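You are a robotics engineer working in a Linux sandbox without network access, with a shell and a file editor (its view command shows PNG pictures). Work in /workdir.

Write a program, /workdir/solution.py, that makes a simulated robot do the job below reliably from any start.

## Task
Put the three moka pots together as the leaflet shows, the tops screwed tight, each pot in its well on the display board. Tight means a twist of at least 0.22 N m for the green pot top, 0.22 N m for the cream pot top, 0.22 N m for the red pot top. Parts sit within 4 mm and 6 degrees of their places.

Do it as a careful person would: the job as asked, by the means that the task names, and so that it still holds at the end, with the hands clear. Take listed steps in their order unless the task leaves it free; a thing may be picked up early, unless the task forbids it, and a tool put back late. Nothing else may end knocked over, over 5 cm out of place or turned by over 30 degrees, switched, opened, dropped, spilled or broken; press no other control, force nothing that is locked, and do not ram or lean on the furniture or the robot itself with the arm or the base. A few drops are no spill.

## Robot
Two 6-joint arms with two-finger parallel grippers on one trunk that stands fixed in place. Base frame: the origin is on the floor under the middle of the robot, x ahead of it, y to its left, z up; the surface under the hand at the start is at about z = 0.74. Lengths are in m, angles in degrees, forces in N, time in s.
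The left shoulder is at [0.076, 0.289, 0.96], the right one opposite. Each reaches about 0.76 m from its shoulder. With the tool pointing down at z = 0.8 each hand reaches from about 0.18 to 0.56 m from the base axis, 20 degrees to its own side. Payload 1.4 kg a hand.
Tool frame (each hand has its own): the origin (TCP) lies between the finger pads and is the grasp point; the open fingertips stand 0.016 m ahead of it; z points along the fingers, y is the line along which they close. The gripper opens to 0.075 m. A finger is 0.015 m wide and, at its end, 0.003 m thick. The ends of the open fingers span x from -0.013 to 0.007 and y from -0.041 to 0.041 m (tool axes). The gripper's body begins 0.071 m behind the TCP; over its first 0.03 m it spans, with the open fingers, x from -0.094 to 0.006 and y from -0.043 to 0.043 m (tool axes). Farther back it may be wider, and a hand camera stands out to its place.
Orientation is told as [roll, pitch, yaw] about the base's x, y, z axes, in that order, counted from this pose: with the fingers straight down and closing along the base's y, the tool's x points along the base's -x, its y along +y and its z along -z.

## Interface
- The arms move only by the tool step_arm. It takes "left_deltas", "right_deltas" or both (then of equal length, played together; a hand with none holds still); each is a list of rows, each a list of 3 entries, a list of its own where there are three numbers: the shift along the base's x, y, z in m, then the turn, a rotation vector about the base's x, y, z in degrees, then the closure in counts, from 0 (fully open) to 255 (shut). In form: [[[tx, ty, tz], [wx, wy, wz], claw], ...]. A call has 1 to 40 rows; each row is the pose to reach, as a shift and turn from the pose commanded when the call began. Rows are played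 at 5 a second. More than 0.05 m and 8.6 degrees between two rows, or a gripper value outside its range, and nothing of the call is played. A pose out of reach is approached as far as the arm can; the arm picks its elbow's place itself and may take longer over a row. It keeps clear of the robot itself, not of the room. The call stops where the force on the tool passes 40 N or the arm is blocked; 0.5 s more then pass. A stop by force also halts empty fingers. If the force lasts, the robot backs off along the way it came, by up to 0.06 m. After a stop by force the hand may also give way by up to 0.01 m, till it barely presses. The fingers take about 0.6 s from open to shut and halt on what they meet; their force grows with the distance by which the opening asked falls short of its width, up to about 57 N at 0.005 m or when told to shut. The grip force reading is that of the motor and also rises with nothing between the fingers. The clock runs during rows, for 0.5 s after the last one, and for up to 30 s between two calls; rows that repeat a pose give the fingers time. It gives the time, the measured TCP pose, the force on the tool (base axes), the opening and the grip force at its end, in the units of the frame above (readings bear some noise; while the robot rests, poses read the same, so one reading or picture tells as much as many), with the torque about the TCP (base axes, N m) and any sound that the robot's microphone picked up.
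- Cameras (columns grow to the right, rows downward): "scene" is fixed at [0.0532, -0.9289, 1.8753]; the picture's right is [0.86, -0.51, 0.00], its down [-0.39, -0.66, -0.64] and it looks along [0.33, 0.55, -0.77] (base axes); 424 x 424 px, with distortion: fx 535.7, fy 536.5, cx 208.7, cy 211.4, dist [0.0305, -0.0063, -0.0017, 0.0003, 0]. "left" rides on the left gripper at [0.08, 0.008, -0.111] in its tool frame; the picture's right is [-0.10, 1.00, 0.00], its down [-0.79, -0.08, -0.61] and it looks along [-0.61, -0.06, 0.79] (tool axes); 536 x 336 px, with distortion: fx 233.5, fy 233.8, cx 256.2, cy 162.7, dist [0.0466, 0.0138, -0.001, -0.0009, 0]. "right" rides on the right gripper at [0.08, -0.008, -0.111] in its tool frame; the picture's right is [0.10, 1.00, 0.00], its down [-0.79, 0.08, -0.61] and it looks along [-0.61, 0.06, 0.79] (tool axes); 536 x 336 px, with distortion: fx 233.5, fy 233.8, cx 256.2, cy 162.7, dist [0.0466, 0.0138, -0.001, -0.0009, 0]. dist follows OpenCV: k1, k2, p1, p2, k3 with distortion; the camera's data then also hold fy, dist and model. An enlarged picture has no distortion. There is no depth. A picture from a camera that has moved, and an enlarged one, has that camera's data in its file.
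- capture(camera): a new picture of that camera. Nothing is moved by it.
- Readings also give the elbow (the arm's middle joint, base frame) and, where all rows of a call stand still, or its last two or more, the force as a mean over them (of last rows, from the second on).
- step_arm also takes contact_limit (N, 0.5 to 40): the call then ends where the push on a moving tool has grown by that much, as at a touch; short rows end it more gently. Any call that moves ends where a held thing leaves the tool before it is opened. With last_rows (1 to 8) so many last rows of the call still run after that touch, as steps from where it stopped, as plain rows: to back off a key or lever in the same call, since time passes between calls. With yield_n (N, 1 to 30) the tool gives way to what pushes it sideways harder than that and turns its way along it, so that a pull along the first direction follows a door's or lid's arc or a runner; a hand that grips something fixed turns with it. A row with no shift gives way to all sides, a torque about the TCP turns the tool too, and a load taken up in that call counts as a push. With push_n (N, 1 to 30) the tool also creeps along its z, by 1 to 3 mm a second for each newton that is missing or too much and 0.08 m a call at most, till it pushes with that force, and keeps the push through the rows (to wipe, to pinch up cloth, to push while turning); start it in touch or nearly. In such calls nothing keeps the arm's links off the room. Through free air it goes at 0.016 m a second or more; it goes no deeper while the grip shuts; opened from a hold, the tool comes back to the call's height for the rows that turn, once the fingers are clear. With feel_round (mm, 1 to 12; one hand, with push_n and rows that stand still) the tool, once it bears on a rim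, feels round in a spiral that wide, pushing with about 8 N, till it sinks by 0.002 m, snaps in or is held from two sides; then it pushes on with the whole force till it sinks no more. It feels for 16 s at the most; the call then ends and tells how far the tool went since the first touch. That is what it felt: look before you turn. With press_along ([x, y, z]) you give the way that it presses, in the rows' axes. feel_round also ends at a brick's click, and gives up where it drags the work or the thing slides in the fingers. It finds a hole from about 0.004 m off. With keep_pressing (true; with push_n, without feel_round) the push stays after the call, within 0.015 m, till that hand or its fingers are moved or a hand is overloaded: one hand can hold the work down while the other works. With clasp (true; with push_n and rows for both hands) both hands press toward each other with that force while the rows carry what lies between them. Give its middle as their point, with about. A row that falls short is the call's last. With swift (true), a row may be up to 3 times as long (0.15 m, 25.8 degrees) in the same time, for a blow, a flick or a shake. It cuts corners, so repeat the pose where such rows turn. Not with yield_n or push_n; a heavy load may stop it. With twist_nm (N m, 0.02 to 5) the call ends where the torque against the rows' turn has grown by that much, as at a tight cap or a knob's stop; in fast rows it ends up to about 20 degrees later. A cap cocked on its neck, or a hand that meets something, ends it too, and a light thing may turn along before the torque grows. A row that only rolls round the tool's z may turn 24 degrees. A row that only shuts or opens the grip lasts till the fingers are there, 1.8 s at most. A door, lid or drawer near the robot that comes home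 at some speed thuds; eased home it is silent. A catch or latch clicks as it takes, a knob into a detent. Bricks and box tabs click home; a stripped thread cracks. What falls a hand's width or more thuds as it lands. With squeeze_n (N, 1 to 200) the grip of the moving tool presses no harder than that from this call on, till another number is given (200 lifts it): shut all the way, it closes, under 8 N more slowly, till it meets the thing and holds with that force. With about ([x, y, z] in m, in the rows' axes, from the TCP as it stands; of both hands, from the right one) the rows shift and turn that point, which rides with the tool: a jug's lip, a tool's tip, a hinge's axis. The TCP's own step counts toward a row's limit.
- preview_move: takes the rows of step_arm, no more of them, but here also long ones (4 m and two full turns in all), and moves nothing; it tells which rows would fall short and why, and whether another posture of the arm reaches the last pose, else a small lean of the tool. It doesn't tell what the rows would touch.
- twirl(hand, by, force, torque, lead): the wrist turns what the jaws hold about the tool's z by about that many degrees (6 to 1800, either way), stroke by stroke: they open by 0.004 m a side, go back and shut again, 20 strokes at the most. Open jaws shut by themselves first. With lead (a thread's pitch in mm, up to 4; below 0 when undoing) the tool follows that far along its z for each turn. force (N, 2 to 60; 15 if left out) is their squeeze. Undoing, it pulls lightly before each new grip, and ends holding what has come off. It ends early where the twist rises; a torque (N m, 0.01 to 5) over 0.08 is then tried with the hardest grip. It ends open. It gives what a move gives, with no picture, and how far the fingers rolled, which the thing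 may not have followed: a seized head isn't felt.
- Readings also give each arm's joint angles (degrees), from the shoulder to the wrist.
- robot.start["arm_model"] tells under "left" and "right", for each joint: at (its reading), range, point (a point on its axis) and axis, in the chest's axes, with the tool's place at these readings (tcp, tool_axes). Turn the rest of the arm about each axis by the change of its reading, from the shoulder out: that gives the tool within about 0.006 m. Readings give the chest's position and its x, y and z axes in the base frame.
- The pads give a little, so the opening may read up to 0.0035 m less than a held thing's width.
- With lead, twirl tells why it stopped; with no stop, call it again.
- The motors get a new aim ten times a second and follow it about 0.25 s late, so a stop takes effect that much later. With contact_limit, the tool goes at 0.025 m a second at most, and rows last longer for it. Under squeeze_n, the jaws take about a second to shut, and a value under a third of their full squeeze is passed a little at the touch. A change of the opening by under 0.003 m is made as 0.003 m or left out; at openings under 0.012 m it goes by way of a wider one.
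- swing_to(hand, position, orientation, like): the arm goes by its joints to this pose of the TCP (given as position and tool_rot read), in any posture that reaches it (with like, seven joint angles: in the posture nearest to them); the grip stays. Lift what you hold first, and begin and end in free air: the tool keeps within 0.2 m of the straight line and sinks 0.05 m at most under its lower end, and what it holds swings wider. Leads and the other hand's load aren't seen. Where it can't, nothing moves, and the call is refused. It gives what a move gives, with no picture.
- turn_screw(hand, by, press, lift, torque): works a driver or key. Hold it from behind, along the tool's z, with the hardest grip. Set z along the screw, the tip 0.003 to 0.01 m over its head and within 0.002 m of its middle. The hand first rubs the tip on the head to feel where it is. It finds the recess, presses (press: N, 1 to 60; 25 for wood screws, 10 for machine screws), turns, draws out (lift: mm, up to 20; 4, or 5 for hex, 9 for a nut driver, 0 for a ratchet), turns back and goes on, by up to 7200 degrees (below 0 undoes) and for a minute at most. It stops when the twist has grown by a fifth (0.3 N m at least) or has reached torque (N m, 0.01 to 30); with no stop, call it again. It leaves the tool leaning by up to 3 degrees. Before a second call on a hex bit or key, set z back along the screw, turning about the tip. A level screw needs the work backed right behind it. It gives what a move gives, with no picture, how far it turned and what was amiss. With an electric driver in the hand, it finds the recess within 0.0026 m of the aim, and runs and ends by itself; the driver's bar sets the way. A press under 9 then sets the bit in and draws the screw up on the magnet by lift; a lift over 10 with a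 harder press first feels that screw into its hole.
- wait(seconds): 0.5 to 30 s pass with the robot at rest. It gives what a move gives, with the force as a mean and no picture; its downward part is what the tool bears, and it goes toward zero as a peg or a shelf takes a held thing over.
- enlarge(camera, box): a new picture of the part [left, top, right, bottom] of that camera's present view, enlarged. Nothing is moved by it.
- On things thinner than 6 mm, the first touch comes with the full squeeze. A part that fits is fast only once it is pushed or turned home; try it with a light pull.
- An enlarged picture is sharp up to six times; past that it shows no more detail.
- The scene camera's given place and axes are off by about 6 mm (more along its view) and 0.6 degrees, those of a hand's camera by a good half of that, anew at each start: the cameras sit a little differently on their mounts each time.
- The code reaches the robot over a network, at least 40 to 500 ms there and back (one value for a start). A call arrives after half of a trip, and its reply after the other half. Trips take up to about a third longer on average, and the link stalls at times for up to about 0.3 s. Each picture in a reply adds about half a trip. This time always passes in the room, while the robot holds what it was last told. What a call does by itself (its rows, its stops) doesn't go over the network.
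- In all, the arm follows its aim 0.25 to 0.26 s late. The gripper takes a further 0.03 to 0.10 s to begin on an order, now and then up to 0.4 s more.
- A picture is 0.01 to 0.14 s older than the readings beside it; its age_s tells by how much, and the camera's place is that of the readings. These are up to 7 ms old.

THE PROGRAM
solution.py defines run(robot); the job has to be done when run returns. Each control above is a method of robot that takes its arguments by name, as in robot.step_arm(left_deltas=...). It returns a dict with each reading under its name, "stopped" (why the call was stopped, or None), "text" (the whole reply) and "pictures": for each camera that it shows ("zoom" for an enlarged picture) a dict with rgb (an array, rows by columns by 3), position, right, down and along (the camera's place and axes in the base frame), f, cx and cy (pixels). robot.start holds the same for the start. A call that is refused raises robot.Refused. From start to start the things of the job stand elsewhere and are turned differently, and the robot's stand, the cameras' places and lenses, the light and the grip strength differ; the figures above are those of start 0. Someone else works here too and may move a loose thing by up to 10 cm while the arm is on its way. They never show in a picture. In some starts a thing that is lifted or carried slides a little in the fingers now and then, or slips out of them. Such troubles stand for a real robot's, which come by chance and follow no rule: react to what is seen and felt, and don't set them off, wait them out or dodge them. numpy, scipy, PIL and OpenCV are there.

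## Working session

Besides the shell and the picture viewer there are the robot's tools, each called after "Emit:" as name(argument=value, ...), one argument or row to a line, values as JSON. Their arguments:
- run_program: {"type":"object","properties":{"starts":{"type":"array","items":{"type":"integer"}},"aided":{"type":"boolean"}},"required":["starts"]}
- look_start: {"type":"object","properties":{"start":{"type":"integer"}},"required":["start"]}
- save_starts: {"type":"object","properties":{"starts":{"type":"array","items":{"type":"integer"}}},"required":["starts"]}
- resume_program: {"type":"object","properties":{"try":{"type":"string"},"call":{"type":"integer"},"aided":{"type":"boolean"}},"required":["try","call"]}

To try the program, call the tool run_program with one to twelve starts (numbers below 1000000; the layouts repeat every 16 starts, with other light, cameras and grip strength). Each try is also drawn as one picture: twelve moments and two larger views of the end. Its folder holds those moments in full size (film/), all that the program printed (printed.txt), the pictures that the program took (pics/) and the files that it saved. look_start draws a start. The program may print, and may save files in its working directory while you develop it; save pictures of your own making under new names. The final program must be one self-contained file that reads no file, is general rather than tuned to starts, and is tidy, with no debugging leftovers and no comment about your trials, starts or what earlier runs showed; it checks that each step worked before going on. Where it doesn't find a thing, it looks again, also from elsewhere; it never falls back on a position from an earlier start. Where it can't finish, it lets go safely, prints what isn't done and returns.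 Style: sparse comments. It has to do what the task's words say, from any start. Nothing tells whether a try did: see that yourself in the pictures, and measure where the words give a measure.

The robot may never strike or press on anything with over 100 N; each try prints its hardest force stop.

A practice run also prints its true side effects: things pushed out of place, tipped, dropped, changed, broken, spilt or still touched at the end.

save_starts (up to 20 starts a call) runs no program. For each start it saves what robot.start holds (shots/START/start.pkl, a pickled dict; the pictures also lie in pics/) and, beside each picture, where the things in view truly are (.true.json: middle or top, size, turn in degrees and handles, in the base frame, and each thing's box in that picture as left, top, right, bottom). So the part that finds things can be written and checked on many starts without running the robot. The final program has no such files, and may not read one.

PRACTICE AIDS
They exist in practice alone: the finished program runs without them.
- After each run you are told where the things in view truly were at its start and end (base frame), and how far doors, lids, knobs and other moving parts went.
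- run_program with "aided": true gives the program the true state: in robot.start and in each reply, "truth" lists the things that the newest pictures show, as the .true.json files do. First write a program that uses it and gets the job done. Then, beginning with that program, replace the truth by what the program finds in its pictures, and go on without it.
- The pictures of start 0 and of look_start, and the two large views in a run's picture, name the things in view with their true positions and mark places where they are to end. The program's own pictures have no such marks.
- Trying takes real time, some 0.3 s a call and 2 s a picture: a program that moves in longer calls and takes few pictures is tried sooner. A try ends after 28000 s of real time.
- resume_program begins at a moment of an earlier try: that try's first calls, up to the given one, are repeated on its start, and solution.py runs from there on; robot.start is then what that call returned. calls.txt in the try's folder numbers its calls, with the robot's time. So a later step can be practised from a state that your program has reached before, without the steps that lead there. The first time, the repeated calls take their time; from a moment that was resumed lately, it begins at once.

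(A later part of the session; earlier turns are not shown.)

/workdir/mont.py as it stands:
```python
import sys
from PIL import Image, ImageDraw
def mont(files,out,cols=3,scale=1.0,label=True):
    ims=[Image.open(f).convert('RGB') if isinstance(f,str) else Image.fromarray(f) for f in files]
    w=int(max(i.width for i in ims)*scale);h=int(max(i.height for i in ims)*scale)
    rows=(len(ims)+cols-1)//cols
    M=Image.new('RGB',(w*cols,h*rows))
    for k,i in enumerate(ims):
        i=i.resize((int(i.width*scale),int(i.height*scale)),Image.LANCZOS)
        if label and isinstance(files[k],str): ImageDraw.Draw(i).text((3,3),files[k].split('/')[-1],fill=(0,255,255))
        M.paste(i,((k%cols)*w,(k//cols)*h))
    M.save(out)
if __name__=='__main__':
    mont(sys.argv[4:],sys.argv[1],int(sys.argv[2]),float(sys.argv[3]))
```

```bash
cd /workdir && cat src/g_find.py; cat dev.py; cat rep.py t14.py; ls runs/039_start154; ls runs/039_start154/pics | wc -l
```

```text
# ---------------------------------------------------------------- finding things

TABLE = 0.74
CELL = 0.0012
GRID = np.stack(np.meshgrid(np.arange(0.13, 0.86, CELL), np.arange(-0.76, 0.76, CELL), indexing="ij"), -1)


def from_above(view, camera_pose, z):
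    """The picture's edges, and where it shows anything, laid on a level plane."""
    coarse = GRID[::8, ::8]
    seen = apply(inv(camera_pose), np.dstack([coarse, np.full(coarse.shape[:2], z)]))
    uv = np.where(seen[..., 2:] > 0.02, view.project(seen), -1e4).astype(np.float32)
    uv = cv2.warpAffine(uv, 8 * np.eye(2, 3), GRID.shape[1::-1], borderValue=(-1e4, -1e4))
    clear = cv2.erode(cv2.remap(view.clear, uv, None, cv2.INTER_NEAREST), None)
    return edge_field(cv2.remap(view.smooth, uv, None, cv2.INTER_LINEAR)) * clear[..., None], clear


def gather(plane, pts, weights):
    """The weighted mean of a plane's values at these points, with their origin at each of its cells."""
    cells = np.round(pts[:, :2] / CELL).astype(int)
    half = np.abs(cells).max(0) + 3
    kernel = np.zeros(2 * half + 1, np.float32)
    np.add.at(kernel, tuple((cells + half).T), weights / len(pts))
    return cv2.filter2D(plane, -1, cv2.GaussianBlur(kernel, (0, 0), 0.7), borderType=cv2.BORDER_CONSTANT)


def match(field, pts, tangents):
    """How well level edges fit at each cell of the plane."""
    angle = 2 * np.arctan2(-tangents[:, 1], tangents[:, 0])
    return gather(field[..., 0], pts, np.cos(angle)) + gather(field[..., 1], pts, np.sin(angle))


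def vacant(xy, shape, others):
    """Whether a shape has room at these places."""
    return np.all([np.linalg.norm(xy - o.at[:2], axis=-1) > 0.8 * (shape.radius + o.shape.radius) for o in others], 0)


def best_of(scored, count):
    return [item for _, item in sorted(scored, key=lambda pair: -pair[0])[:count]]


def peaks(score, count, least):
    cells = np.argwhere((score == cv2.dilate(score, np.ones((21, 21)))) & (score > least))
    return best_of([(score[i, j], GRID[i, j]) for i, j in cells], count)


class Shot:
    """A picture, and where its camera was as far as is known by now."""

    def __init__(self, view, camera):
        self.view, self.camera = view, camera
        self.angles = None if camera.parent is None else camera.parent.angles

    @property
    def pose(self):
        return self.camera.local if self.angles is None else self.camera.parent.truly(self.angles) @ self.camera.local

    def observe(self, things, doubted=()):
        chain = self.camera.parent
        if chain is None:
            return self.camera.observe(self.view, things, doubted)
        present = chain.angles
        chain.set(self.angles)
        sights = self.camera.observe(self.view, things, doubted)
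        chain.set(present)
        return sights

    def without(self, parts):
        """The same picture with these parts masked."""
        shot = copy.copy(self)
        shot.view = copy.copy(self.view)
        skins = [apply(inv(self.pose) @ part.pose, part.shape.skin) for part in parts]
        shot.view.cover([skin for skin in skins if skin[:, 2].min() > 0.02])
        return shot

    def colours(self, pts):
        """The picture's colours at points of the room, and whether they are in view."""
        seen = apply(inv(self.pose), pts)
        uv = self.view.project(seen)
        return sample(self.view.smooth, uv), (sample(self.view.clear, uv) > 0.99) & (seen[..., 2] > 0.02)


def right_colour(shot, shape, T):
    eye = apply(inv(T), shot.pose[:3, 3])
    for pts, wanted in shape.patches:
        colours, seen = shot.colours(apply(T, pts))
        seen &= ~shape.hides(pts, eye)
        if seen.sum() > 5:
            r, g, b = colours[seen].T + 5
            low, middle, high = np.percentile(g / np.maximum(r, b), (12, 50, 88))
            dark = np.percentile(r, 20) < 135
            tests = {"green": high > (1 if dark else 1.08), "red": low < 0.55,
                     "plain": 0.55 < middle < 1.08, "black": dark}
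            if not tests[wanted]:
                return False
    return True


def judge(shots, shape, T, others, slack):
    """How well all the pictures bear out that the shape stands at T, give or take some mm."""
    total, weight = 0.0, 0.3
    cov = spread(slack, slack, slack / 2, *[2 * leaning(T, 12)] * 3)
    for shot in shots:
        back = inv(shot.pose)
        M = twice(back[:3, :3])
        mark = apply(back @ T, shape.mark)
        blockers = [(o.shape, back @ o.pose) for o in others
                    if in_line(shape, mark, o.shape, apply(back @ o.pose, o.mark))]
        result = fit(shot.view, shape, back @ T, M @ cov @ M.T, blockers)
        if result is not None:
            share = result.share * min(1.0, 0.001 * shot.view.focal[0] / norm(mark))
            total += share * result.quality * (1 if right_colour(shot, shape, T) else 0.4)
            weight += share
    return total / weight


def round_guesses(shots, shape, foot, others):
    rim = shape.mark[2]
    pts, tangents, weights = joined([(*circle(r, z, 150), 1) for r, z, _ in shape.rings if abs(z - rim) < 0.002])
    total, weight = 0, 0.5
    for shot in shots:
        field, clear = from_above(shot.view, shot.pose, foot + rim)
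        score = match(field, pts, tangents)
        total = total + 0.3 * score + 0.7 * cv2.dilate(score, None)
        weight = weight + gather(clear, pts, weights)
    return [pose((*xy, foot)) for xy in peaks(vacant(GRID, shape, others) * total / weight, 4, 0.12)]


def evidence(views, shape, T, moves, blur):
    """How well the pictures together show the shape at T after each of these motions about its middle."""
    pivot, total, share = apply(T, shape.mark / 2), np.zeros(len(moves)), 3
    nudged = [shifted(T, nudge, pivot) for nudge in 1e-4 * np.eye(6)]
    for view, back in views:
        pts, tangents, weights = shape.outline(inv(back @ T)[:3, 3], 0.005)
        uv, normals = view.trace(apply(back @ T, pts), tangents @ (back @ T)[:3, :3].T)
        slopes = (view.project([apply(back @ P, pts) for P in nudged]) - uv) / 1e-4
        uv = uv + np.tensordot(moves, slopes, 1)
        weights = sample(view.clear, uv) * balanced(normals, weights)
        total, share = total + (view.support(uv, normals, blur) * weights).sum(1), share + weights.sum(1)
    return total / share


def polished(views, shape, T):
    """The pose near T that all the pictures bear out best, with its score."""
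    moves = np.random.default_rng(0).normal(size=(7, 200, 6)) @ np.sqrt(spread(4, 4, 4, 10, 10, 10))
    for some, size in zip(moves, 0.7 ** np.arange(7)):
        scores = evidence(views, shape, T, size * some, 0.7 + 1.5 * size)
        T = shifted(T, size * some[scores.argsort()[-4:]].mean(0), apply(T, shape.mark / 2))
        T = above(T, max(0, TABLE - 0.002 - apply(T, shape.skin)[:, 2].min()))
    return scores.max(), T


def lying_guesses(shots, shape, near):
    """Likely poses of a part that leans or lies on its side near a place."""
    views, guesses = [(shot.view, inv(shot.pose)) for shot in shots], []
    moves = lattice(*[0.003 * np.arange(-8, 9)] * 2, (0, 0.008, Board.height), 0, 0, 0)
    postures = DEG * lattice(range(0, 360, 15), np.arange(20, max([0.7, *shape.leans]) / DEG + 10, 20))
    for tile in lattice(*[0.05 * np.arange(-3, 4)] * 2, 0) + (*near[:2], TABLE):
        some = [(view, back) for view, back in views
                if sample(view.clear, view.project(apply(back, tile + moves[:, :3]))).any()]
        for yaw, lean in postures:
            T = pose(tile, rot_z(yaw)) @ shape.rest(lean)
            scores = evidence(some, shape, T, moves, 1.5)
            guesses.append((scores.max(), pose(moves[scores.argmax(), :3]) @ T))
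    return best_of([polished(views, shape, T) for T in best_of(guesses, 200)], 20)


def board_guesses(shots, board):
    planes = [from_above(shot.view, shot.pose, TABLE + board.height) for shot in shots]
    field = cv2.GaussianBlur(sum(p[0] for p in planes) / (sum(p[1] for p in planes) + 0.3)[..., None], (0, 0), 1)
    pts, tangents, _ = board.outline(None, 0.004)
    turns = np.array([rot_z(a) for a in np.arange(0, 360, 0.5) * DEG])
    tx, ty = np.moveaxis(tangents @ turns.transpose(0, 2, 1), 2, 0)[:2]
    guesses = []
    for well, radius in zip(board.wells, board.well_radii):
        for xy in peaks(match(field, *circle(radius, 0, 150)), 8, 0.05):
            cells = (((pts - well) @ turns.transpose(0, 2, 1))[..., :2] + xy - GRID[0, 0]) / CELL
            f = sample(field, cells[..., ::-1])
            score = (f[..., 0] * (tx * tx - ty * ty) - 2 * f[..., 1] * tx * ty).mean(1)
            guesses.append((score.max(), pose((*xy, TABLE), turns[score.argmax()]) @ pose(-well)))
    return best_of(guesses, 4)


def leaflet_guess(shots, leaflet):
    inner, outer = (np.vstack([segment(a, b, 10)[0] for a, b in zip(c, c[1:] + c[:1])])
                    for c in (leaflet.corners(-0.016), leaflet.corners(0.016)))
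    best, steps = np.array([0.65, 0, 0]), np.array([0.015, 0.025, 3 * DEG])
    for count, band in ((12, 1), (4, 0.6), (4, 0.25)):
        grid = best + steps * lattice(*[np.arange(-count, count + 1)] * 3)
        turns = Rotation.from_rotvec(-grid[:, 2:] * UP).as_matrix()
        places = np.column_stack([grid[:, :2], np.full(len(grid), TABLE)])[:, None]
        score = 0
        for shot in shots:
            (a, seen_a), (b, seen_b) = (shot.colours((inner + outer + s * band * (outer - inner)) / 2 @ turns + places)
                                        for s in (-1, 1))
            score = score + (np.clip((a - b).min(2), -60, 60) * (seen_a & seen_b)).sum(1)
        best, steps = grid[score.argmax()], steps / 3
    return pose((*best[:2], TABLE), rot_z(best[2]))


def handle_turn(shots, top):
    """The turn about its axis that lays a top's handle on a dark bar in the pictures, and the bar's contrast."""
    angles = np.arange(-180, 180) * DEG
    pts, tangents = (a @ Rotation.from_rotvec(-angles[:, None] * UP).as_matrix() for a in top.shape.handle)
    score = 0
    for shot in shots:
        eye = apply(inv(top.pose), shot.pose[:3, 3])
        across = np.cross(tangents, pts - eye)
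        across /= np.linalg.norm(across, axis=2, keepdims=True)
        colours, seen = shot.colours(apply(top.pose, [pts + d * across for d in (-0.008, 0.008, -0.0035, 0.0035)]))
        tone = np.log(colours.max(3) + 30)
        seen = seen.all(0) & ~top.shape.hides(pts.reshape(-1, 3), eye).reshape(pts.shape[:2])
        score = score + (np.clip(tone[:2].min(0) - tone[2:].mean(0), -0.3, 0.8) * seen).mean(1)
    score = ndimage.gaussian_filter1d(score, 1.5, mode="wrap")
    return angles[score.argmax()], score.max()


def holes(shot, plate):
    """The contrast of small dark spots in a plate's middle; its underside has none."""
    face = lattice(*[np.linspace(-0.007, 0.007, 100)] * 2, plate.shape.height).reshape(100, 100, 3)
    tone = ndimage.gaussian_filter(shot.colours(apply(plate.pose, face))[0].mean(2), 1.5)
    return np.percentile(ndimage.black_tophat(np.log(tone + 10), 15), 98)


# ======================= development harness (not part of the solution)
import pickle,time,traceback,sys
np.set_printoptions(precision=1,suppress=True,linewidth=220,sign=' ')
cv2.setNumThreads(1)
def _tname(n):
    k=n.split()[-1]
    if k=='board': return 'display board'
    if k not in KINDS: return n
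    return n.split()[0]+' '+k
def _tpose(t):
    c=np.array(t['centre']);c[2]=t['foot_top_z'][0];R=rot_z(t['yaw']*DEG)
    if 'pot top' in t['name']: c-=R@(.011,0,0)
    return pose(c,R)
class Spy:
    def __init__(s,robot): s.r=robot;s.start=robot.start;s.Refused=robot.Refused;s.truth={};s.n=0;s.pics=0;s.t=0;s.rec=[];s.note(s.start)
    def note(s,r):
        t=r.get('truth');s.t=r.get('t',s.t)
        if t:
            for x in (t['things'] if isinstance(t,dict) else t): s.truth[_tname(x['name'])]=x
        extra={k:v for k,v in r.items() if not k.startswith(('left','right','chest')) and k not in('t','text','pictures','truth','arm_model','stops so far') and v}
        if extra: LOG('EVENT',extra)
        return r
    def __getattr__(s,k):
        def f(**kw):
            s.n+=1;r=getattr(s.r,k)(**kw);s.pics+=bool(r.get('pictures'))
            s.rec.append((k,kw,{**r,'pictures':{c:{**p,'rgb':s.pics} for c,p in r.get('pictures',{}).items()}}))
            return s.note(r)
        return f
_log=[];_S=None
def LOG(*a):
    _log.append(('#%d p%d t%.0f '%(_S.n,_S.pics,_S.t) if _S else '')+' '.join(map(str,a)))
def _wrap(cls,name,before=None,after=None):
    f=getattr(cls,name)
    def g(*a,**k):
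        if before: before(*a,**k)
        try: r=f(*a,**k)
        except Trouble as e:
            if not getattr(e,'told',0): e.told=1;LOG('TROUBLE in',name,e)
            raise
        if after: after(r,*a,**k)
        return r
    setattr(cls,name,g)
def _tilt(T): return math.acos(min(1,T[2,2]))/DEG
def _cmp(t):
    tr=_S.truth.get(t.shape.name);s='%s %s tilt %.1f'%(t.shape.name,t.at*1e3,_tilt(t.pose))+(' yaw %.0f'%(yaw_of(t.pose)/DEG) if t.shape.kind in('top','board','boiler') else '')
    if tr: s+=' | err %s tilt %s yaw %.0f'%((t.at-_tpose(tr)[:3,3])*1e3,tr['tilt'],tr['yaw'])
    return s
def _arm(a): return '%s lag %s %.1f F %s Tz %.2f gap %.1f'%(a.name[0],(a.read[:3,3]-a.command[:3,3])*1e3,rotvec(a.read[:3,:3]@a.command[:3,:3].T)[2]/DEG,a.force,a.torque[2],a.gap*1e3)
_sights={};_tw=[]
def _learned(r,room,*a,**k): _sights.clear();_sights.update(r)
def _looked(r,room,arm,at,box=None):
    for t in at: t is room.board and _sights.get(t,(0,))[0]>.5 or LOG('  see','%.2f %.2f'%_sights.get(t,(0,0))[:2],_cmp(t),'slid %s'%(motion(_ih[0],t.local,np.array([0,0,-.012]))*([1e3]*3+[1/DEG]*3))[:5] if t.held else '')
    bad=[t.shape.name+' %.2f'%s.quality for t,s in _sights.items() if s.share>.5 and not s.credible]
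    if bad or not at: LOG('  credible',sum(s.credible for s in _sights.values()),'doubt',bad)
def _identified(r,room,shots,wanted,*a):
    e={t.shape.name:(t.at-_tpose(_S.truth[t.shape.name])[:3,3])*1e3 for t in wanted if t in room.known and t.shape.name in _S.truth}
    LOG('identify',len(shots),'missing',[t.shape.name for t in wanted if t not in room.known],'WRONG '*any(norm(v)>25 for v in e.values())+str([n for n,v in e.items() if norm(v)>25]),'median err',np.median(list(e.values()),0) if e else '')
def _stroked(r,j,arm,how,*a):
    b=_S.truth.get(how.base.shape.name);LOG(' stroke',' '.join('%.0f'%(x/DEG) for x in a[:2]),'%.2f'%r,*_tw[1:],'press %.0f'%(how.press*1e3),'boiler yaw before',b and b['yaw'])
def _sits(r,how,*a,**k):
    off=how.misfit(*a,**k)[0]
    if norm(off)<.03 and not how.part.held: LOG(' seated' if r else ' NOT SEATED',how.part.shape.name,off*1e3,'%.1f'%_tilt(inv(how.base.pose)@how.part.pose),'base',_cmp(how.base))
_rc={};_limit=[6,12]
def _recov(j,arm,how):
    LOG('RECOVER');_rc[how.part]=_rc.get(how.part,0)+1
    if _rc[how.part]>=_limit[0]: how.failures=99
    if sum(_rc.values())>_limit[1]: raise RuntimeError('dev abort')
_wrap(Room,'learn',None,_learned);_wrap(Room,'look',None,_looked);_wrap(Room,'identify',None,_identified)
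_wrap(Planner,'taking',None,lambda p,j,how:LOG('PICK',how.part.shape.name,p.arm.name,'tilt %.0f yaw %.0f cost %.0f'%(p.tilt/DEG,p.yaw/DEG,p.cost)))
_wrap(Planner,'putting',None,lambda p,j,*a:LOG(' put',p[0] and (p[0][0]*1e3,round(p[0][1]/DEG)),'yaw %.0f'%(p[1]/DEG)))
_wrap(Room,'retrieve',None,lambda r,room,shots,t,*s:LOG('retrieve',t in room.known,_cmp(t)))
_wrap(Handling,'sits',None,_sits);_wrap(Job,'mount');_wrap(Job,'recover',_recov);_wrap(Job,'look_round',lambda j,p:LOG('FIND',p*1e3));_wrap(Job,'set_down',lambda *a:LOG('EVENT set down'))
_wrap(Job,'stroke',lambda *a:_tw.clear(),_stroked);_wrap(Job,'turn',lambda j,how,**k:LOG('TURN',how.part.shape.name))
_wrap(Arm,'play',None,lambda r,a,*x,**k:_tw.append('%.2f/%.1f/%.0f'%(a.torque[2],rotvec(a.read[:3,:3]@a.command[:3,:3].T)[2]/DEG,a.force[2])))
_wrap(Arm,'creep',None,lambda r,a,T,**k:LOG('  creep miss',(a.pose[:3,3]-T[:3,3])*1e3,_arm(a)))
_wrap(Arm,'stir',None,lambda r,a,*x:LOG('  STIR',_arm(a)))
_wrap(Job,'hold',None,lambda r,j,a,how:LOG('  hold %.1f'%((a.gap-how.width)*1e3),_arm(a)))
_ih=[np.eye(4)]
_wrap(Job,'pick',None,lambda r,j,how:_ih.__setitem__(0,how.part.local.copy()))
_wrap(Job,'check',lambda j,a,how,*x:abs(a.gap-_g[0])>.0005 and (LOG('  GAP %.1f -> %.1f'%(_g[0]*1e3,a.gap*1e3)),_g.__setitem__(0,a.gap)));_g=[0]
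_wrap(Job,'hold',None,lambda r,j,a,how:_g.__setitem__(0,a.gap));_wrap(Job,'press_home',lambda *a:LOG('EVENT press home'))
_wrap(Job,'turn_over',lambda *a:LOG('EVENT turn over'));_holes=holes
def holes(*a):
    h=_holes(*a);LOG('  holes %.2f'%h);return h
_judge=judge;_sc=[]
def judge(shots,shape,T,*a):
    s=_judge(shots,shape,T,*a);t=_S.truth.get(shape.name)
    if t: _sc.append((s,norm(apply(T,shape.mark/2)-t['centre'])*1e3,_tilt(T)))
    return s
_wrap(Room,'retrieve',lambda *a:_sc.clear(),lambda *a:LOG('scores',*['%.2f d%.0f t%.0f;'%s for s in sorted(_sc)[::-1][:2]+[s for s in sorted(_sc)[::-1] if s[1]>30][:1]]))
def _verdict():
    T=_S.truth;b=T.get('display board');out=[]
    for i in range(3 if b else 0):
        w=apply(_tpose(b),Board.wells[i]);h=.752+.052+.008*i
        for k,z in zip(KINDS,(.752,.7612,h-.0016,h-.01,h-.01+.061+.008*i)):
            t=T[Round(k,i).name];d=(_tpose(t)[:3,3]-(*w[:2],z))*1e3
            if KINDS.index(k)>KINDS.index(UPTO): continue
            if norm(d)>3.3 or t['tilt']>3 or (k=='top' and abs(wrap((t['yaw']-b['yaw'])*DEG))>4*DEG): out.append('%s %s tilt %s yaw %.0f'%(Round(k,i).name,d,t['tilt'],t['yaw']-b['yaw']))
    return out
UPTO='lid';_run=run
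def run(robot):
    global _S
    _S=Spy(robot);t0=time.process_time()
    try: _run(_S)
    except Exception: LOG('CRASH',traceback.format_exc());print(traceback.format_exc()[-500:])
    LOG('END cpu %.0f'%(time.process_time()-t0),_verdict());open('log.txt','w').write('\n'.join(_log)+'\n')
    pickle.dump((_S.start,_S.rec),open('rec.pkl','wb'))
# replay of a recorded try: replay(folder, upto picture, hook)
from off import *
import os
from PIL import Image
class End(BaseException): pass
class Replay:
    class Refused(Exception): pass
    def __init__(s,d,upto):
        s.start,s.rec=pickle.load(open(f'/workdir/runs/{d}/rec.pkl','rb'));s.i=0;s.upto=upto;s.last=None;s.p=0
        s.files=sorted([f for f in glob.glob(f'/workdir/runs/{d}/pics/*.png') if not os.path.basename(f).startswith('000_')],key=lambda f:int(os.path.basename(f).split('_')[0]))
    def step_arm(s,**k):
        if s.i<len(s.rec) and s.rec[s.i][0]=='step_arm': s.last=s.rec[s.i][2];s.i+=1
        return s.last
    def capture(s,**k):
        while s.i<len(s.rec) and not s.rec[s.i][2]['pictures']: s.i+=1
        if s.i>=len(s.rec) or s.p>=s.upto: raise End
        r=s.rec[s.i][2];s.i+=1;s.p+=1;s.truth=r.get('truth')
        return {**r,'pictures':{c:{**p,'rgb':np.array(Image.open(s.files[p['rgb']-1]).convert('RGB'))} for c,p in r['pictures'].items()}}
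    enlarge=capture
def overlay(room,shot,s=1):
    im=None;back=inv(shot.pose)
    for t,T,bl in shot.camera.in_view(shot.view,room.known) if shot.angles is None or shot.angles is shot.camera.parent.angles else [(t,back@t.pose,()) for t in room.known]:
        im=draw(shot.view,visible_outline(shot.view,t.shape,T,bl)[0],im,s)
    return im if im is not None else shot.view.rgb.astype(np.uint8)
def replay(d,upto,show=(),verbose=()):
    R=Replay(d,upto);job=Job(R);ims=[];learn=Room.learn
    def L(room,shots,*a,**k):
        r=learn(room,shots,*a,**k)
        if R.p in show and len(shots)==1:
            ims.append(overlay(room,shots[0],int(os.environ.get("S",1))));print(R.p,{t.shape.name:'%.2f %.2f %d'%s for t,s in r.items()})
        job.shots=shots
        return r
    Room.learn=L
    try: job.work()
    except End: pass
    except Trouble as e: print(e)
    Room.learn=learn
    if ims:
        if os.path.exists('tmp/a.png'): os.remove('tmp/a.png')
        mont(ims,'tmp/a.png',min(3,len(ims)),1)
    return job
if __name__=="__main__" and len(sys.argv)>2:
    ps=list(map(int,sys.argv[2:]));replay(sys.argv[1],max(ps),ps)
def tname(n):
    k=n.split()[-1]
    return 'display board' if k=='board' else n if k not in KINDS else n.split()[0]+' '+k
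def shots_at(d,ps):
    R=Replay(d,1e9);room=Room(R);tr={};p=0;want={}
    for k,kw,r in R.rec:
        if k=='step_arm': last=r
        if r['pictures']:
            p+=1
            if p<=max(ps):
                for x in r.get('truth') or (): tr[tname(x['name'])]=x
            if p in ps: want[p]=(kw['camera'],last,{**list(r['pictures'].values())[0],'rgb':np.array(Image.open(R.files[p-1]).convert('RGB'))})
    room.known=[t.put(tpose(tr[t.shape.name]),spread(1,1,.3,.05,.05,.5*(t is room.board))) for t in [room.board]+room.parts if t.shape.name in tr and tr[t.shape.name]['tilt']<5]
    shots=[]
    for p in ps:
        c,last,pic=want[p];a=room.arms[c=='right'];a.note(last);a.camera.picture=lambda box=None:View(pic);shots.append(Shot(a.picture(),a.camera));room.learn(shots[-1:])
    room.learn(shots)
    return room,shots,tr
import sys;sys.path.insert(0,'/workdir')
from rep import *
import off
exec(open('/workdir/dev.py').read(),off.__dict__)
if os.environ.get('X'): exec(open('/workdir/'+os.environ['X']).read(),off.__dict__)
R=Replay(sys.argv[1],int(sys.argv[2]))
try: off.run(R)
except End: pass
print('\n'.join(l[:170] for l in off._log[-int(sys.argv[3]):]))
calls.txt
film
film.png
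log.txt
pics
printed.txt
rec.pkl
solution.py
638
```

```bash
cd /workdir && cat runs/039_start154/printed.txt | head -40; grep -n "medium plate\|small plate" runs/039_start154/log.txt | head -5; awk '/PICK large plate/{f=1} f' runs/039_start154/log.txt | cut -c1-170 | head -130
```

```text
medium boiler: the fingers missed the medium boiler
small plate: stopped in row 10 (right hand): the held thing left the tool; the commanded pose is now the measured one
small plate: the fingers missed the small plate
small plate: no way was found to take the small plate
small plate: no way was found to take the small plate
cream top: the cream top is not where it was
cream top: the cream top was not found
cream top: the cream top was not found
cream top: the cream top was not found
small plate: no way was found to take the small plate
small plate: no way was found to take the small plate
cream top: the cream top was not found
cream top: the cream top was not found
n(_S)
         ~~~~^^^^
  File "solution.py", line 1897, in run
    stage()
    ~~~~~^^
  File "solution.py", line 1880, in work
    self.recover(self.worker, how)
    ~~~~~~~~~~~~^^^^^^^^^^^^^^^^^^
  File "solution.py", line 1938, in g
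    if before: before(*a,**k)
               ~~~~~~^^^^^^^^
  File "solution.py", line 1970, in _recov
    if sum(_rc.values())>_limit[1]: raise RuntimeError('dev abort')
                                    ^^^^^^^^^^^^^^^^^^^^^^^^^^^^^^^
RuntimeError: dev abort

131:#230 p76 t324 PICK medium plate right tilt 0 yaw -29 cost 7
132:#234 p77 t331   see 0.78 1.00 medium plate [462.6 -53.6 758.2] tilt 0.0 
133:#237 p78 t334   see 0.82 1.00 medium plate [462.5 -53.5 758.2] tilt 0.0 
139:#245 p80 t342   see 0.69 0.82 medium plate [277.9 -52.6 901.8] tilt 1.2 slid [ 0.7 -0.9 -1.   0.  -1.3]
141:#247 p81 t344   see 0.77 0.82 medium plate [ 326.9 -137.7  875.8] tilt 0.4 slid [ 1.1 -0.9 -1.5 -0.1 -1.8]
#208 p69 t303 PICK large plate right tilt 0 yaw 52 cost 4
#210 p70 t306   see 0.91 1.00 large plate [ 472.5 -132.9  758.3] tilt 0.0 
#213 p71 t309   see 0.88 1.00 large plate [ 472.5 -132.9  758.3] tilt 0.0 
#214 p71 t310   creep miss [ 1.7  0.   0. ] r lag [ 1.3 -1.   1.5] -0.3 F [-5.1 -1.6  1.9] Tz -0.03 gap 74.6
#215 p71 t311   creep miss [ 0.7  0.6  0.6] r lag [ 2.  -0.4  2.1] -0.2 F [-0.3 -0.6  2.6] Tz 0.01 gap 74.6
#216 p71 t313   hold -1.6 r lag [ 1.5 -0.5  0.6] -0.2 F [-1.7 -1.2  1. ] Tz -0.02 gap 57.6
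#218 p72 t314   holes 0.74
#218 p72 t314  put None yaw 49
#220 p73 t316   see 0.80 0.87 large plate [396.1 -66.8 908.2] tilt 1.5 slid [ 1.2  0.2 -2.7  0.4 -1.4]
#220 p73 t316   see 0.65 0.91 large funnel [320.3  -3.9 761. ] tilt 0.0 
#222 p74 t318   see 0.77 0.87 large plate [321.4  -3.2 881.3] tilt 1.2 slid [ 1.5  0.1 -3.5  0.2 -2.8]
#225 p75 t320   see 0.82 0.74 large plate [321.1  -4.4 834.3] tilt 0.8 slid [ 1.6  0.2 -3.4 -0.6 -2.9]
#226 p75 t321   creep miss [-0.3 -1.  -0. ] r lag [-0.2 -1.6  0.7] 0.1 F [-0.2  1.2  1.4] Tz -0.01 gap 57.5
#227 p75 t322   creep miss [ 0.2 -0.1  0.7] r lag [-0.  -1.7  1.3] 0.1 F [ 0.8  1.1  0.8] Tz -0.02 gap 57.5
#230 p76 t324   see 0.72 1.00 large plate [319.1  -4.9 819.4] tilt 0.5 
#230 p76 t324  seated large plate [-1.1 -0.4  1. ] 0.5 base large funnel [320.1  -4.3 761.3] tilt 0.1
#230 p76 t324  seated large plate [-1.1 -0.4  1. ] 0.5 base large funnel [320.1  -4.3 761.3] tilt 0.1
#230 p76 t324 PICK medium plate right tilt 0 yaw -29 cost 7
#234 p77 t331   see 0.78 1.00 medium plate [462.6 -53.6 758.2] tilt 0.0 
#237 p78 t334   see 0.82 1.00 medium plate [462.5 -53.5 758.2] tilt 0.0 
#238 p78 t335   creep miss [ 0.9  0.7 -1. ] r lag [ 0.3  0.3  0.9] 0.2 F [ 1.5  0.1  2.2] Tz 0.04 gap 72.1
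#239 p78 t336   creep miss [-1.  -0.3 -0.4] r lag [-0.7  0.   0.4] 0.2 F [ 2.1  0.9  0.8] Tz 0.02 gap 72.1
#240 p78 t338   hold -0.9 r lag [-0.9 -0.1 -1.7] 0.2 F [ 6.5  3.1  0.3] Tz -0.01 gap 51.3
#242 p79 t339   holes 0.59
#242 p79 t339  put None yaw 31
#245 p80 t342   see 0.69 0.82 medium plate [277.9 -52.6 901.8] tilt 1.2 slid [ 0.7 -0.9 -1.   0.  -1.3]
#245 p80 t342   see 0.66 0.92 medium funnel [ 327.4 -137.7  761.1] tilt 0.2 
#247 p81 t344   see 0.77 0.82 medium plate [ 326.9 -137.7  875.8] tilt 0.4 slid [ 1.1 -0.9 -1.5 -0.1 -1.8]
#250 p82 t346   see 0.84 0.69 medium plate [ 326.5 -138.3  825.9] tilt 0.3 slid [ 0.8 -0.9 -1.  -0.2 -1.6]
#251 p82 t348   creep miss [-0.1 -0.   0.9] r lag [-0.6 -0.8  1. ] 0.1 F [-0.9  0.7  2.2] Tz -0.03 gap 51.3
#252 p82 t349   creep miss [ 0.4 -0.1  1.5] r lag [-0.1 -0.9  2.5] -0.0 F [ 0.6  0.2  3.8] Tz -0.02 gap 51.2
#255 p83 t351   see 0.74 1.00 medium plate [ 328.4 -138.6  811.1] tilt 0.7 
#255 p83 t351  seated medium plate [ 2.5 -0.1  0.6] 0.4 base medium funnel [ 326.4 -137.3  761.3] tilt 0.3
#255 p83 t351  seated medium plate [ 2.5 -0.1  0.6] 0.4 base medium funnel [ 326.4 -137.3  761.3] tilt 0.3
#255 p83 t351 PICK small plate right tilt 0 yaw -70 cost 13
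#259 p84 t358   see 0.75 1.00 small plate [ 452.2   25.5  758.2] tilt 0.0 
#262 p85 t361   see 0.80 1.00 small plate [ 452.2   25.5  758.2] tilt 0.0 
#263 p85 t363   creep miss [-0.6  0.6  0.6] r lag [ 0.5 -0.9  2.3] -0.0 F [-0.1 -0.2  2.4] Tz 0.01 gap 65.3
#264 p85 t364   creep miss [-0.1  0.3  0.2] r lag [ 0.4 -0.6  2.5] -0.0 F [ 0.3  0.   1.6] Tz 0.00 gap 65.3
#265 p85 t366   hold -1.2 r lag [ 0.  -1.   1.4] -0.0 F [ 0.1  0.9  1.5] Tz -0.02 gap 44.0
#267 p86 t367   holes 0.51
#267 p86 t367  put None yaw 6
#268 p86 t371 EVENT {'stopped': 'stopped in row 10 (right hand): the held thing left the tool; the commanded pose is now the measured one', 'stopped in row 10 (right hand
#268 p86 t371 TROUBLE in play stopped in row 10 (right hand): the held thing left the tool; the commanded pose is now the measured one
#268 p86 t371 RECOVER
#269 p86 t371 EVENT {'stopped': 'stopped in row 1 (right hand): the held thing left the tool; the commanded pose is now the measured one', 'stopped in row 1 (right hand)'
#269 p86 t371 TROUBLE in play stopped in row 1 (right hand): the held thing left the tool; the commanded pose is now the measured one
#270 p86 t372 FIND [ 322.  -171.2  740. ]
#291 p94 t391 retrieve True small plate [ 276.8 -206.2  757.4] tilt 1.9
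#291 p94 t391 scores
#291 p94 t391 PICK small plate right tilt 0 yaw 33 cost 42
#294 p95 t408   see 0.93 1.00 small plate [ 276.8 -206.2  757.4] tilt 1.9 
#297 p96 t411   see 0.80 1.00 small plate [ 276.8 -206.3  757.2] tilt 1.4 
#298 p96 t412   creep miss [ 0.4 -0.4  0.5] r lag [ 0.1 -0.6  1.4] -0.3 F [-1.   0.3  1.8] Tz -0.06 gap 64.9
#299 p96 t414   creep miss [-2.1  0.9  0.8] r lag [-2.1  0.3  2.2] 0.1 F [-1.8 -1.8  9.7] Tz 0.06 gap 64.9
#300 p96 t419 TROUBLE in hold the fingers missed the small plate
#300 p96 t419 RECOVER
#302 p96 t422 FIND [ 276.8 -206.3  757.2]
#324 p104 t442 retrieve True small plate [ 248.6 -204.1  742.5] tilt 2.1
#324 p104 t442 scores
#324 p104 t442 TROUBLE in taking no way was found to take the small plate
#324 p104 t442 RECOVER
#326 p104 t454 FIND [ 248.6 -204.1  742.5]
#349 p112 t475 retrieve True small plate [ 250.6 -202.8  738.8] tilt 2.0
#349 p112 t475 scores
#349 p112 t475 TROUBLE in taking no way was found to take the small plate
#349 p112 t475 RECOVER
#351 p112 t487 PICK red top right tilt 25 yaw -16 cost 26
#353 p113 t491   see 0.68 0.98 red top [ 588.6 -450.4  739.9] tilt 0.0 yaw -76 
#356 p114 t493   see 0.67 0.88 red top [ 588.6 -450.3  739.9] tilt 0.0 yaw -76 
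#357 p114 t495   creep miss [ 0.3  0.3  0.1] r lag [-0.7  0.   1.6] 0.4 F [ 1.3 -0.4  2.5] Tz -0.01 gap 36.7
#358 p114 t496   creep miss [-0.5 -0.3  0.1] r lag [-1.2 -0.3  1.8] 0.2 F [-4.5  1.7  1.2] Tz 0.03 gap 36.7
#359 p114 t502   hold 1.6 r lag [-1.2 -0.7  2.3] 0.2 F [-1.3  0.3  0.1] Tz 0.02 gap 53.7
#360 p114 t503  put None yaw 49
#363 p115 t508   see 0.64 0.67 red top [371.9 -97.8 909.8] tilt 0.8 yaw -13 slid [-0.2 -0.8  0.3 -0.6  0.2]
#363 p115 t508   see 0.63 1.00 large plate [319.1  -5.3 818.6] tilt 0.6 
#363 p115 t508   credible 4 doubt ['red lid 0.25']
#365 p116 t509   see 0.66 0.67 red top [301.1 -21.3 882. ] tilt 0.7 yaw -12 slid [-0.3 -0.8  0.3 -0.7  0.3]
#368 p117 t512   see 0.74 0.51 red top [316.6  -5.7 837.8] tilt 0.9 yaw -13 slid [-0.3 -0.9  0.2 -0.6  0.4]
#369 p117 t513   creep miss [ 0.8 -0.5  0.7] r lag [-2.5 -2.   0.7] -0.1 F [-1.3 -0.6  0.2] Tz -0.03 gap 53.7
#370 p117 t515   creep miss [ 1.1  1.1  0.5] r lag [-1.4 -1.   1.3] 0.1 F [-0.6 -0.1  4. ] Tz 0.01 gap 54.1
#373 p118 t517   see 0.66 0.87 red top [321.3  -3.4 816.4] tilt 0.2 yaw -13 
#373 p118 t517  seated red top [ 0.2  1.5  0.7] 0.2 base large boiler [320.3  -4.9 751.7] tilt 0.1 yaw -24
#373 p118 t517  seated red top [ 0.2  1.5  0.7] 0.2 base large boiler [320.3  -4.9 751.7] tilt 0.1 yaw -24
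#373 p118 t517 TURN red top
#375 p119 t521   see 0.59 0.96 red top [320.4  -3.9 815.7] tilt 0.2 yaw -12 
#378 p120 t524   see 0.68 0.76 red top [320.   -4.  815.7] tilt 0.3 yaw -12 
#379 p120 t526   creep miss [-0.1  0.4  1.1] r lag [-0.6 -0.6  2.2] -0.1 F [ 1.4  1.   1.3] Tz -0.02 gap 37.1
#380 p120 t527   creep miss [-0.  -0.3 -0.7] r lag [-0.7 -0.9  1.4] -0.2 F [ 0.3 -0.5  2.2] Tz -0.02 gap 37.1
#381 p120 t532   hold 0.1 r lag [-1.  -0.4  0.9] -0.1 F [-1.2 -3.7  1. ] Tz -0.02 gap 52.2
#389 p120 t543  stroke 149 200 0.05 0.08/0.5/4 0.10/0.7/10 0.10/0.6/14 0.04/0.4/17 0.05/0.4/16 0.06/0.3/19 -0.01/0.3/-4 -0.06/0.0/-0 press 14 boiler yaw before None
#391 p121 t549   see 0.71 0.66 red top [320.3  -4.9 814.6] tilt 0.2 yaw 149 
#393 p121 t556   hold 0.9 r lag [-0.1 -0.9 -0.4] -0.2 F [-0.8 -0.6 -1.4] Tz 0.00 gap 53.0
#401 p121 t566  stroke 149 200 0.07 0.09/0.9/21 0.10/0.8/21 0.06/0.7/19 0.06/0.6/19 0.10/0.1/18 0.05/0.2/19 0.04/0.2/-5 -0.02/0.2/-1 press 15 boiler yaw before None
#403 p122 t572   see 0.62 0.66 red top [320.4  -5.1 814. ] tilt 0.1 yaw -52 
#405 p122 t579   hold 1.1 r lag [-0.8 -0.6 -0.4] -0.2 F [-1.6 -3.8 -1.6] Tz -0.02 gap 53.2
#413 p122 t589  stroke 149 200 0.10 0.10/1.0/22 0.13/0.9/21 0.10/0.5/19 0.12/0.5/20 0.06/0.2/18 0.12/0.1/19 0.06/0.2/-4 -0.04/0.1/0 press 15 boiler yaw before None
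#415 p123 t595   see 0.68 0.67 red top [320.7  -5.3 812.6] tilt 0.1 yaw 108 
#417 p123 t602   hold 1.3 r lag [-0.7 -0.5 -0.5] -0.3 F [ 1.5  2.   0.4] Tz -0.02 gap 53.4
#425 p123 t613  stroke 149 200 0.37 0.02/0.7/21 0.13/0.8/21 0.12/0.4/18 0.14/0.6/20 0.48/2.3/22 0.48/2.0/20 0.05/0.3/-4 -0.06/-0.2/0 press 14 boiler yaw before None
#427 p124 t618   see 0.68 0.66 red top [320.7  -5.  811.4] tilt 0.1 yaw -92 
#429 p124 t625   hold 0.9 r lag [-0.5 -1.6 -0.6] -0.3 F [-0.6 -0.7 -2.4] Tz 0.03 gap 53.0
#436 p124 t634  stroke 149 178 0.44 0.44/3.1/20 0.46/3.0/19 0.39/2.6/19 0.50/2.9/22 0.48/2.6/22 0.07/0.3/-4 0.02/0.0/1 press 14 boiler yaw before None
#439 p125 t637   see 0.56 0.97 red top [321.5  -4.5 811.2] tilt 0.1 yaw 92 
#439 p125 t637  seated red top [ 1.1 -0.3  1.5] 0.1 base large boiler [320.8  -4.  751.7] tilt 0.2 yaw -24
#439 p125 t637 PICK cream top right tilt 0 yaw -17 cost 1
#441 p126 t641   see 0.63 0.96 cream top [ 334.1 -382.9  739.5] tilt 0.0 yaw -175 
#444 p127 t644   see 0.77 0.84 cream top [ 334.1 -382.9  739.5] tilt 0.0 yaw -175 
#445 p127 t646   creep miss [-0.5  0.2  0.1] r lag [-0.1 -0.2  1.3] 0.1 F [ 0.2  0.5  1.5] Tz -0.03 gap 29.6
#446 p127 t647   creep miss [ 0.3  0.  -0.2] r lag [ 0.3 -0.2  1.1] 0.1 F [-1.3  1.   2. ] Tz 0.01 gap 29.6
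#447 p127 t652   hold 0.3 r lag [ 0.1 -0.3  1.1] 0.1 F [-0.6  0.7  4.6] Tz -0.07 gap 44.4
#448 p127 t654  put None yaw 31
#451 p128 t656   see 0.47 0.67 cream top [ 380.2 -220.3  910.6] tilt 0.7 yaw -126 slid [ 0.  -0.  -0.2  0.2 -0.1]
#451 p128 t656   see 0.61 1.00 medium plate [ 340.9 -146.8  813.6] tilt 2.2 
#453 p129 t658   see 0.47 0.67 cream top [ 327.4 -138.3  879.3] tilt 0.1 yaw -126 slid [ 0.1 -0.  -0.3 -0.  -0.1]
#456 p130 t661   see 0.61 0.53 cream top [ 326.9 -138.8  831.8] tilt 0.5 yaw -126 slid [ 0.  -0.  -0.1 -0.1 -0.1]
#457 p130 t662   creep miss [ 0.1 -0.2 -0.1] r lag [-0.1 -0.1  1.5] 0.1 F [ 0.6  0.1  0.6] Tz 0.00 gap 44.7
#458 p130 t664   creep miss [-2.3 -2.   9.2] r lag [-2.3 -2.2 10.7] 0.2 F [  0.9   1.3  25.7] Tz 0.07 gap 44.7
#459 p130 t669   STIR r lag [-2.1 -2.4  9.8] -0.1 F [-0.7  1.9 25.9] Tz 0.05 gap 44.9
#461 p130 t672   GAP 44.4 -> 44.9
#462 p131 t672   see 0.60 0.53 cream top [ 328.5 -140.2  831.1] tilt 0.5 yaw -126 slid [ 0.  -0.  -0.1 -0.1  0.4]
#463 p131 t673   creep miss [-0.1 -0.6 -0.6] r lag [ 1.4 -1.2  0.6] -0.0 F [ 3.8  2.7  0.8] Tz -0.03 gap 44.9
#464 p131 t674   creep miss [-2.3 -2.1  9.3] r lag [-1.  -3.4  9.9] -0.0 F [  0.4   1.   25.1] Tz 0.11 gap 45.1
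#465 p131 t680   STIR r lag [-0.6 -3.9 10.2] -0.1 F [-1.1  1.6 24.3] Tz 0.00 gap 45.1
#468 p132 t682   see 0.59 0.53 cream top [ 328.6 -141.4  830.6] tilt 0.5 yaw -126 slid [ 0.1 -0.1 -0.2 -0.2  0.5]
#469 p132 t684   creep miss [ 0.4 -0.7  0.7] r lag [ 1.6 -2.7  1.5] 0.1 F [-0.3 -0.7  0.9] Tz 0.02 gap 45.1
#470 p132 t685   creep miss [-2.3 -2.2  8.6] r lag [-0.6 -5.  10.1] 0.1 F [  1.    0.7  27. ] Tz 0.03 gap 45.1
#471 p132 t690   STIR r lag [-0.5 -5.  10.3] -0.0 F [-0.5  0.2 25.1] Tz -0.01 gap 45.1
#474 p133 t693   see 0.35 0.78 cream top [ 323.1 -137.4  815.5] tilt 5.7 yaw -126 
#477 p134 t700   see 0.64 1.00 cream top [ 329.3 -141.7  816.8] tilt 12.1 yaw -128 
```

View /workdir/runs/039_start154/film.png

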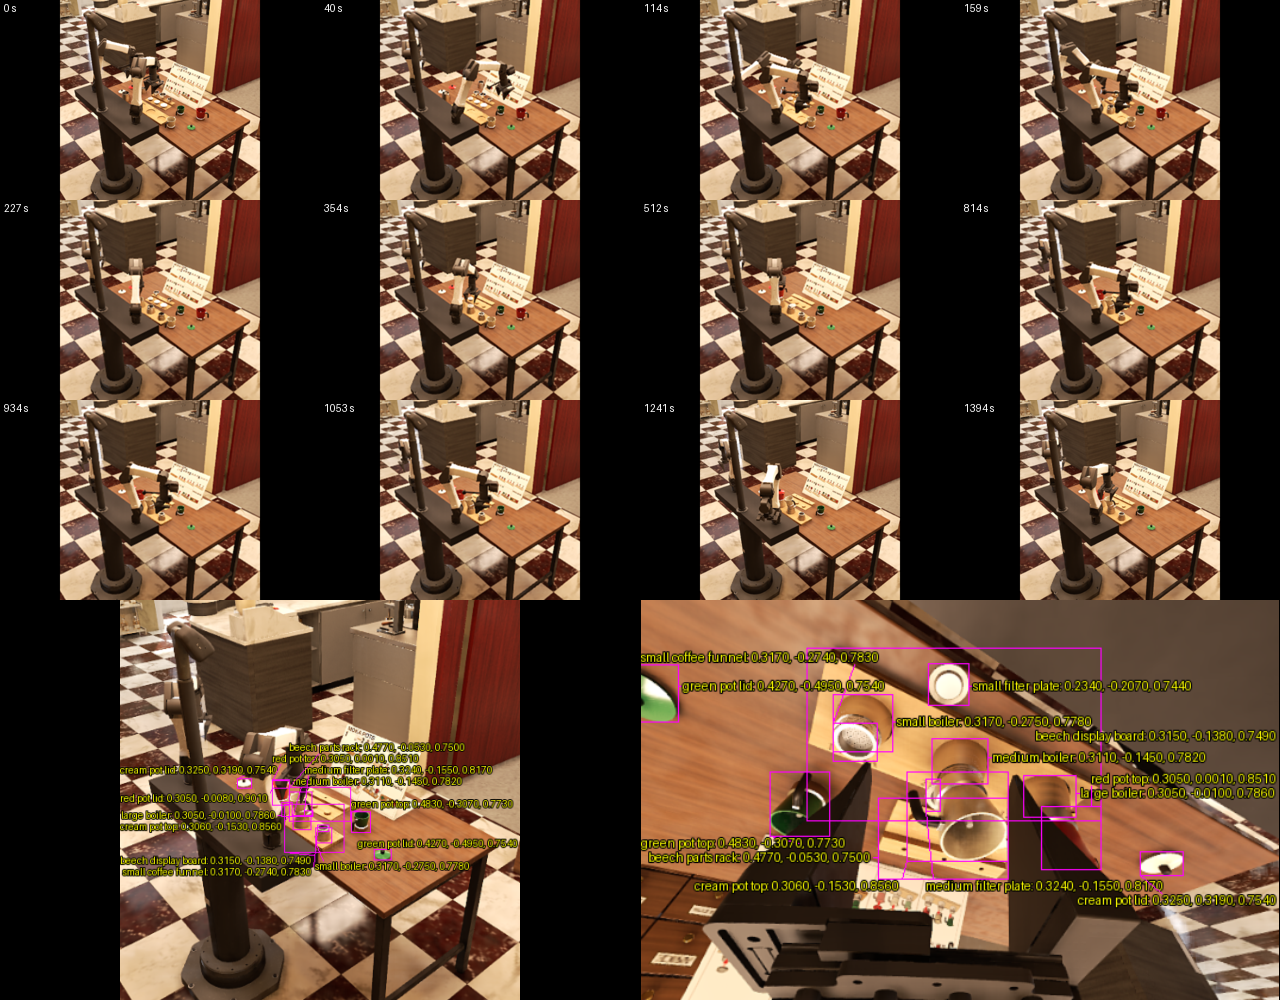

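```bash
cd /workdir && cat pics.py; python pics.py 1 039_start154 87 88 89 95 96 97 99 128 >/dev/null
```

```text
import sys,glob,os
from mont import mont
fs=[]
for a in sys.argv[2:]:
    if 'start' in a: files=sorted([f for f in glob.glob(f'/workdir/runs/{a}/pics/*.png') if not os.path.basename(f).startswith('000_')],key=lambda f:int(os.path.basename(f).split('_')[0]))
    else: fs.append(files[int(a)-1])
if os.path.exists('tmp/a.png'): os.remove('tmp/a.png')
mont(fs,'tmp/a.png',min(len(fs),3),float(sys.argv[1]))
```

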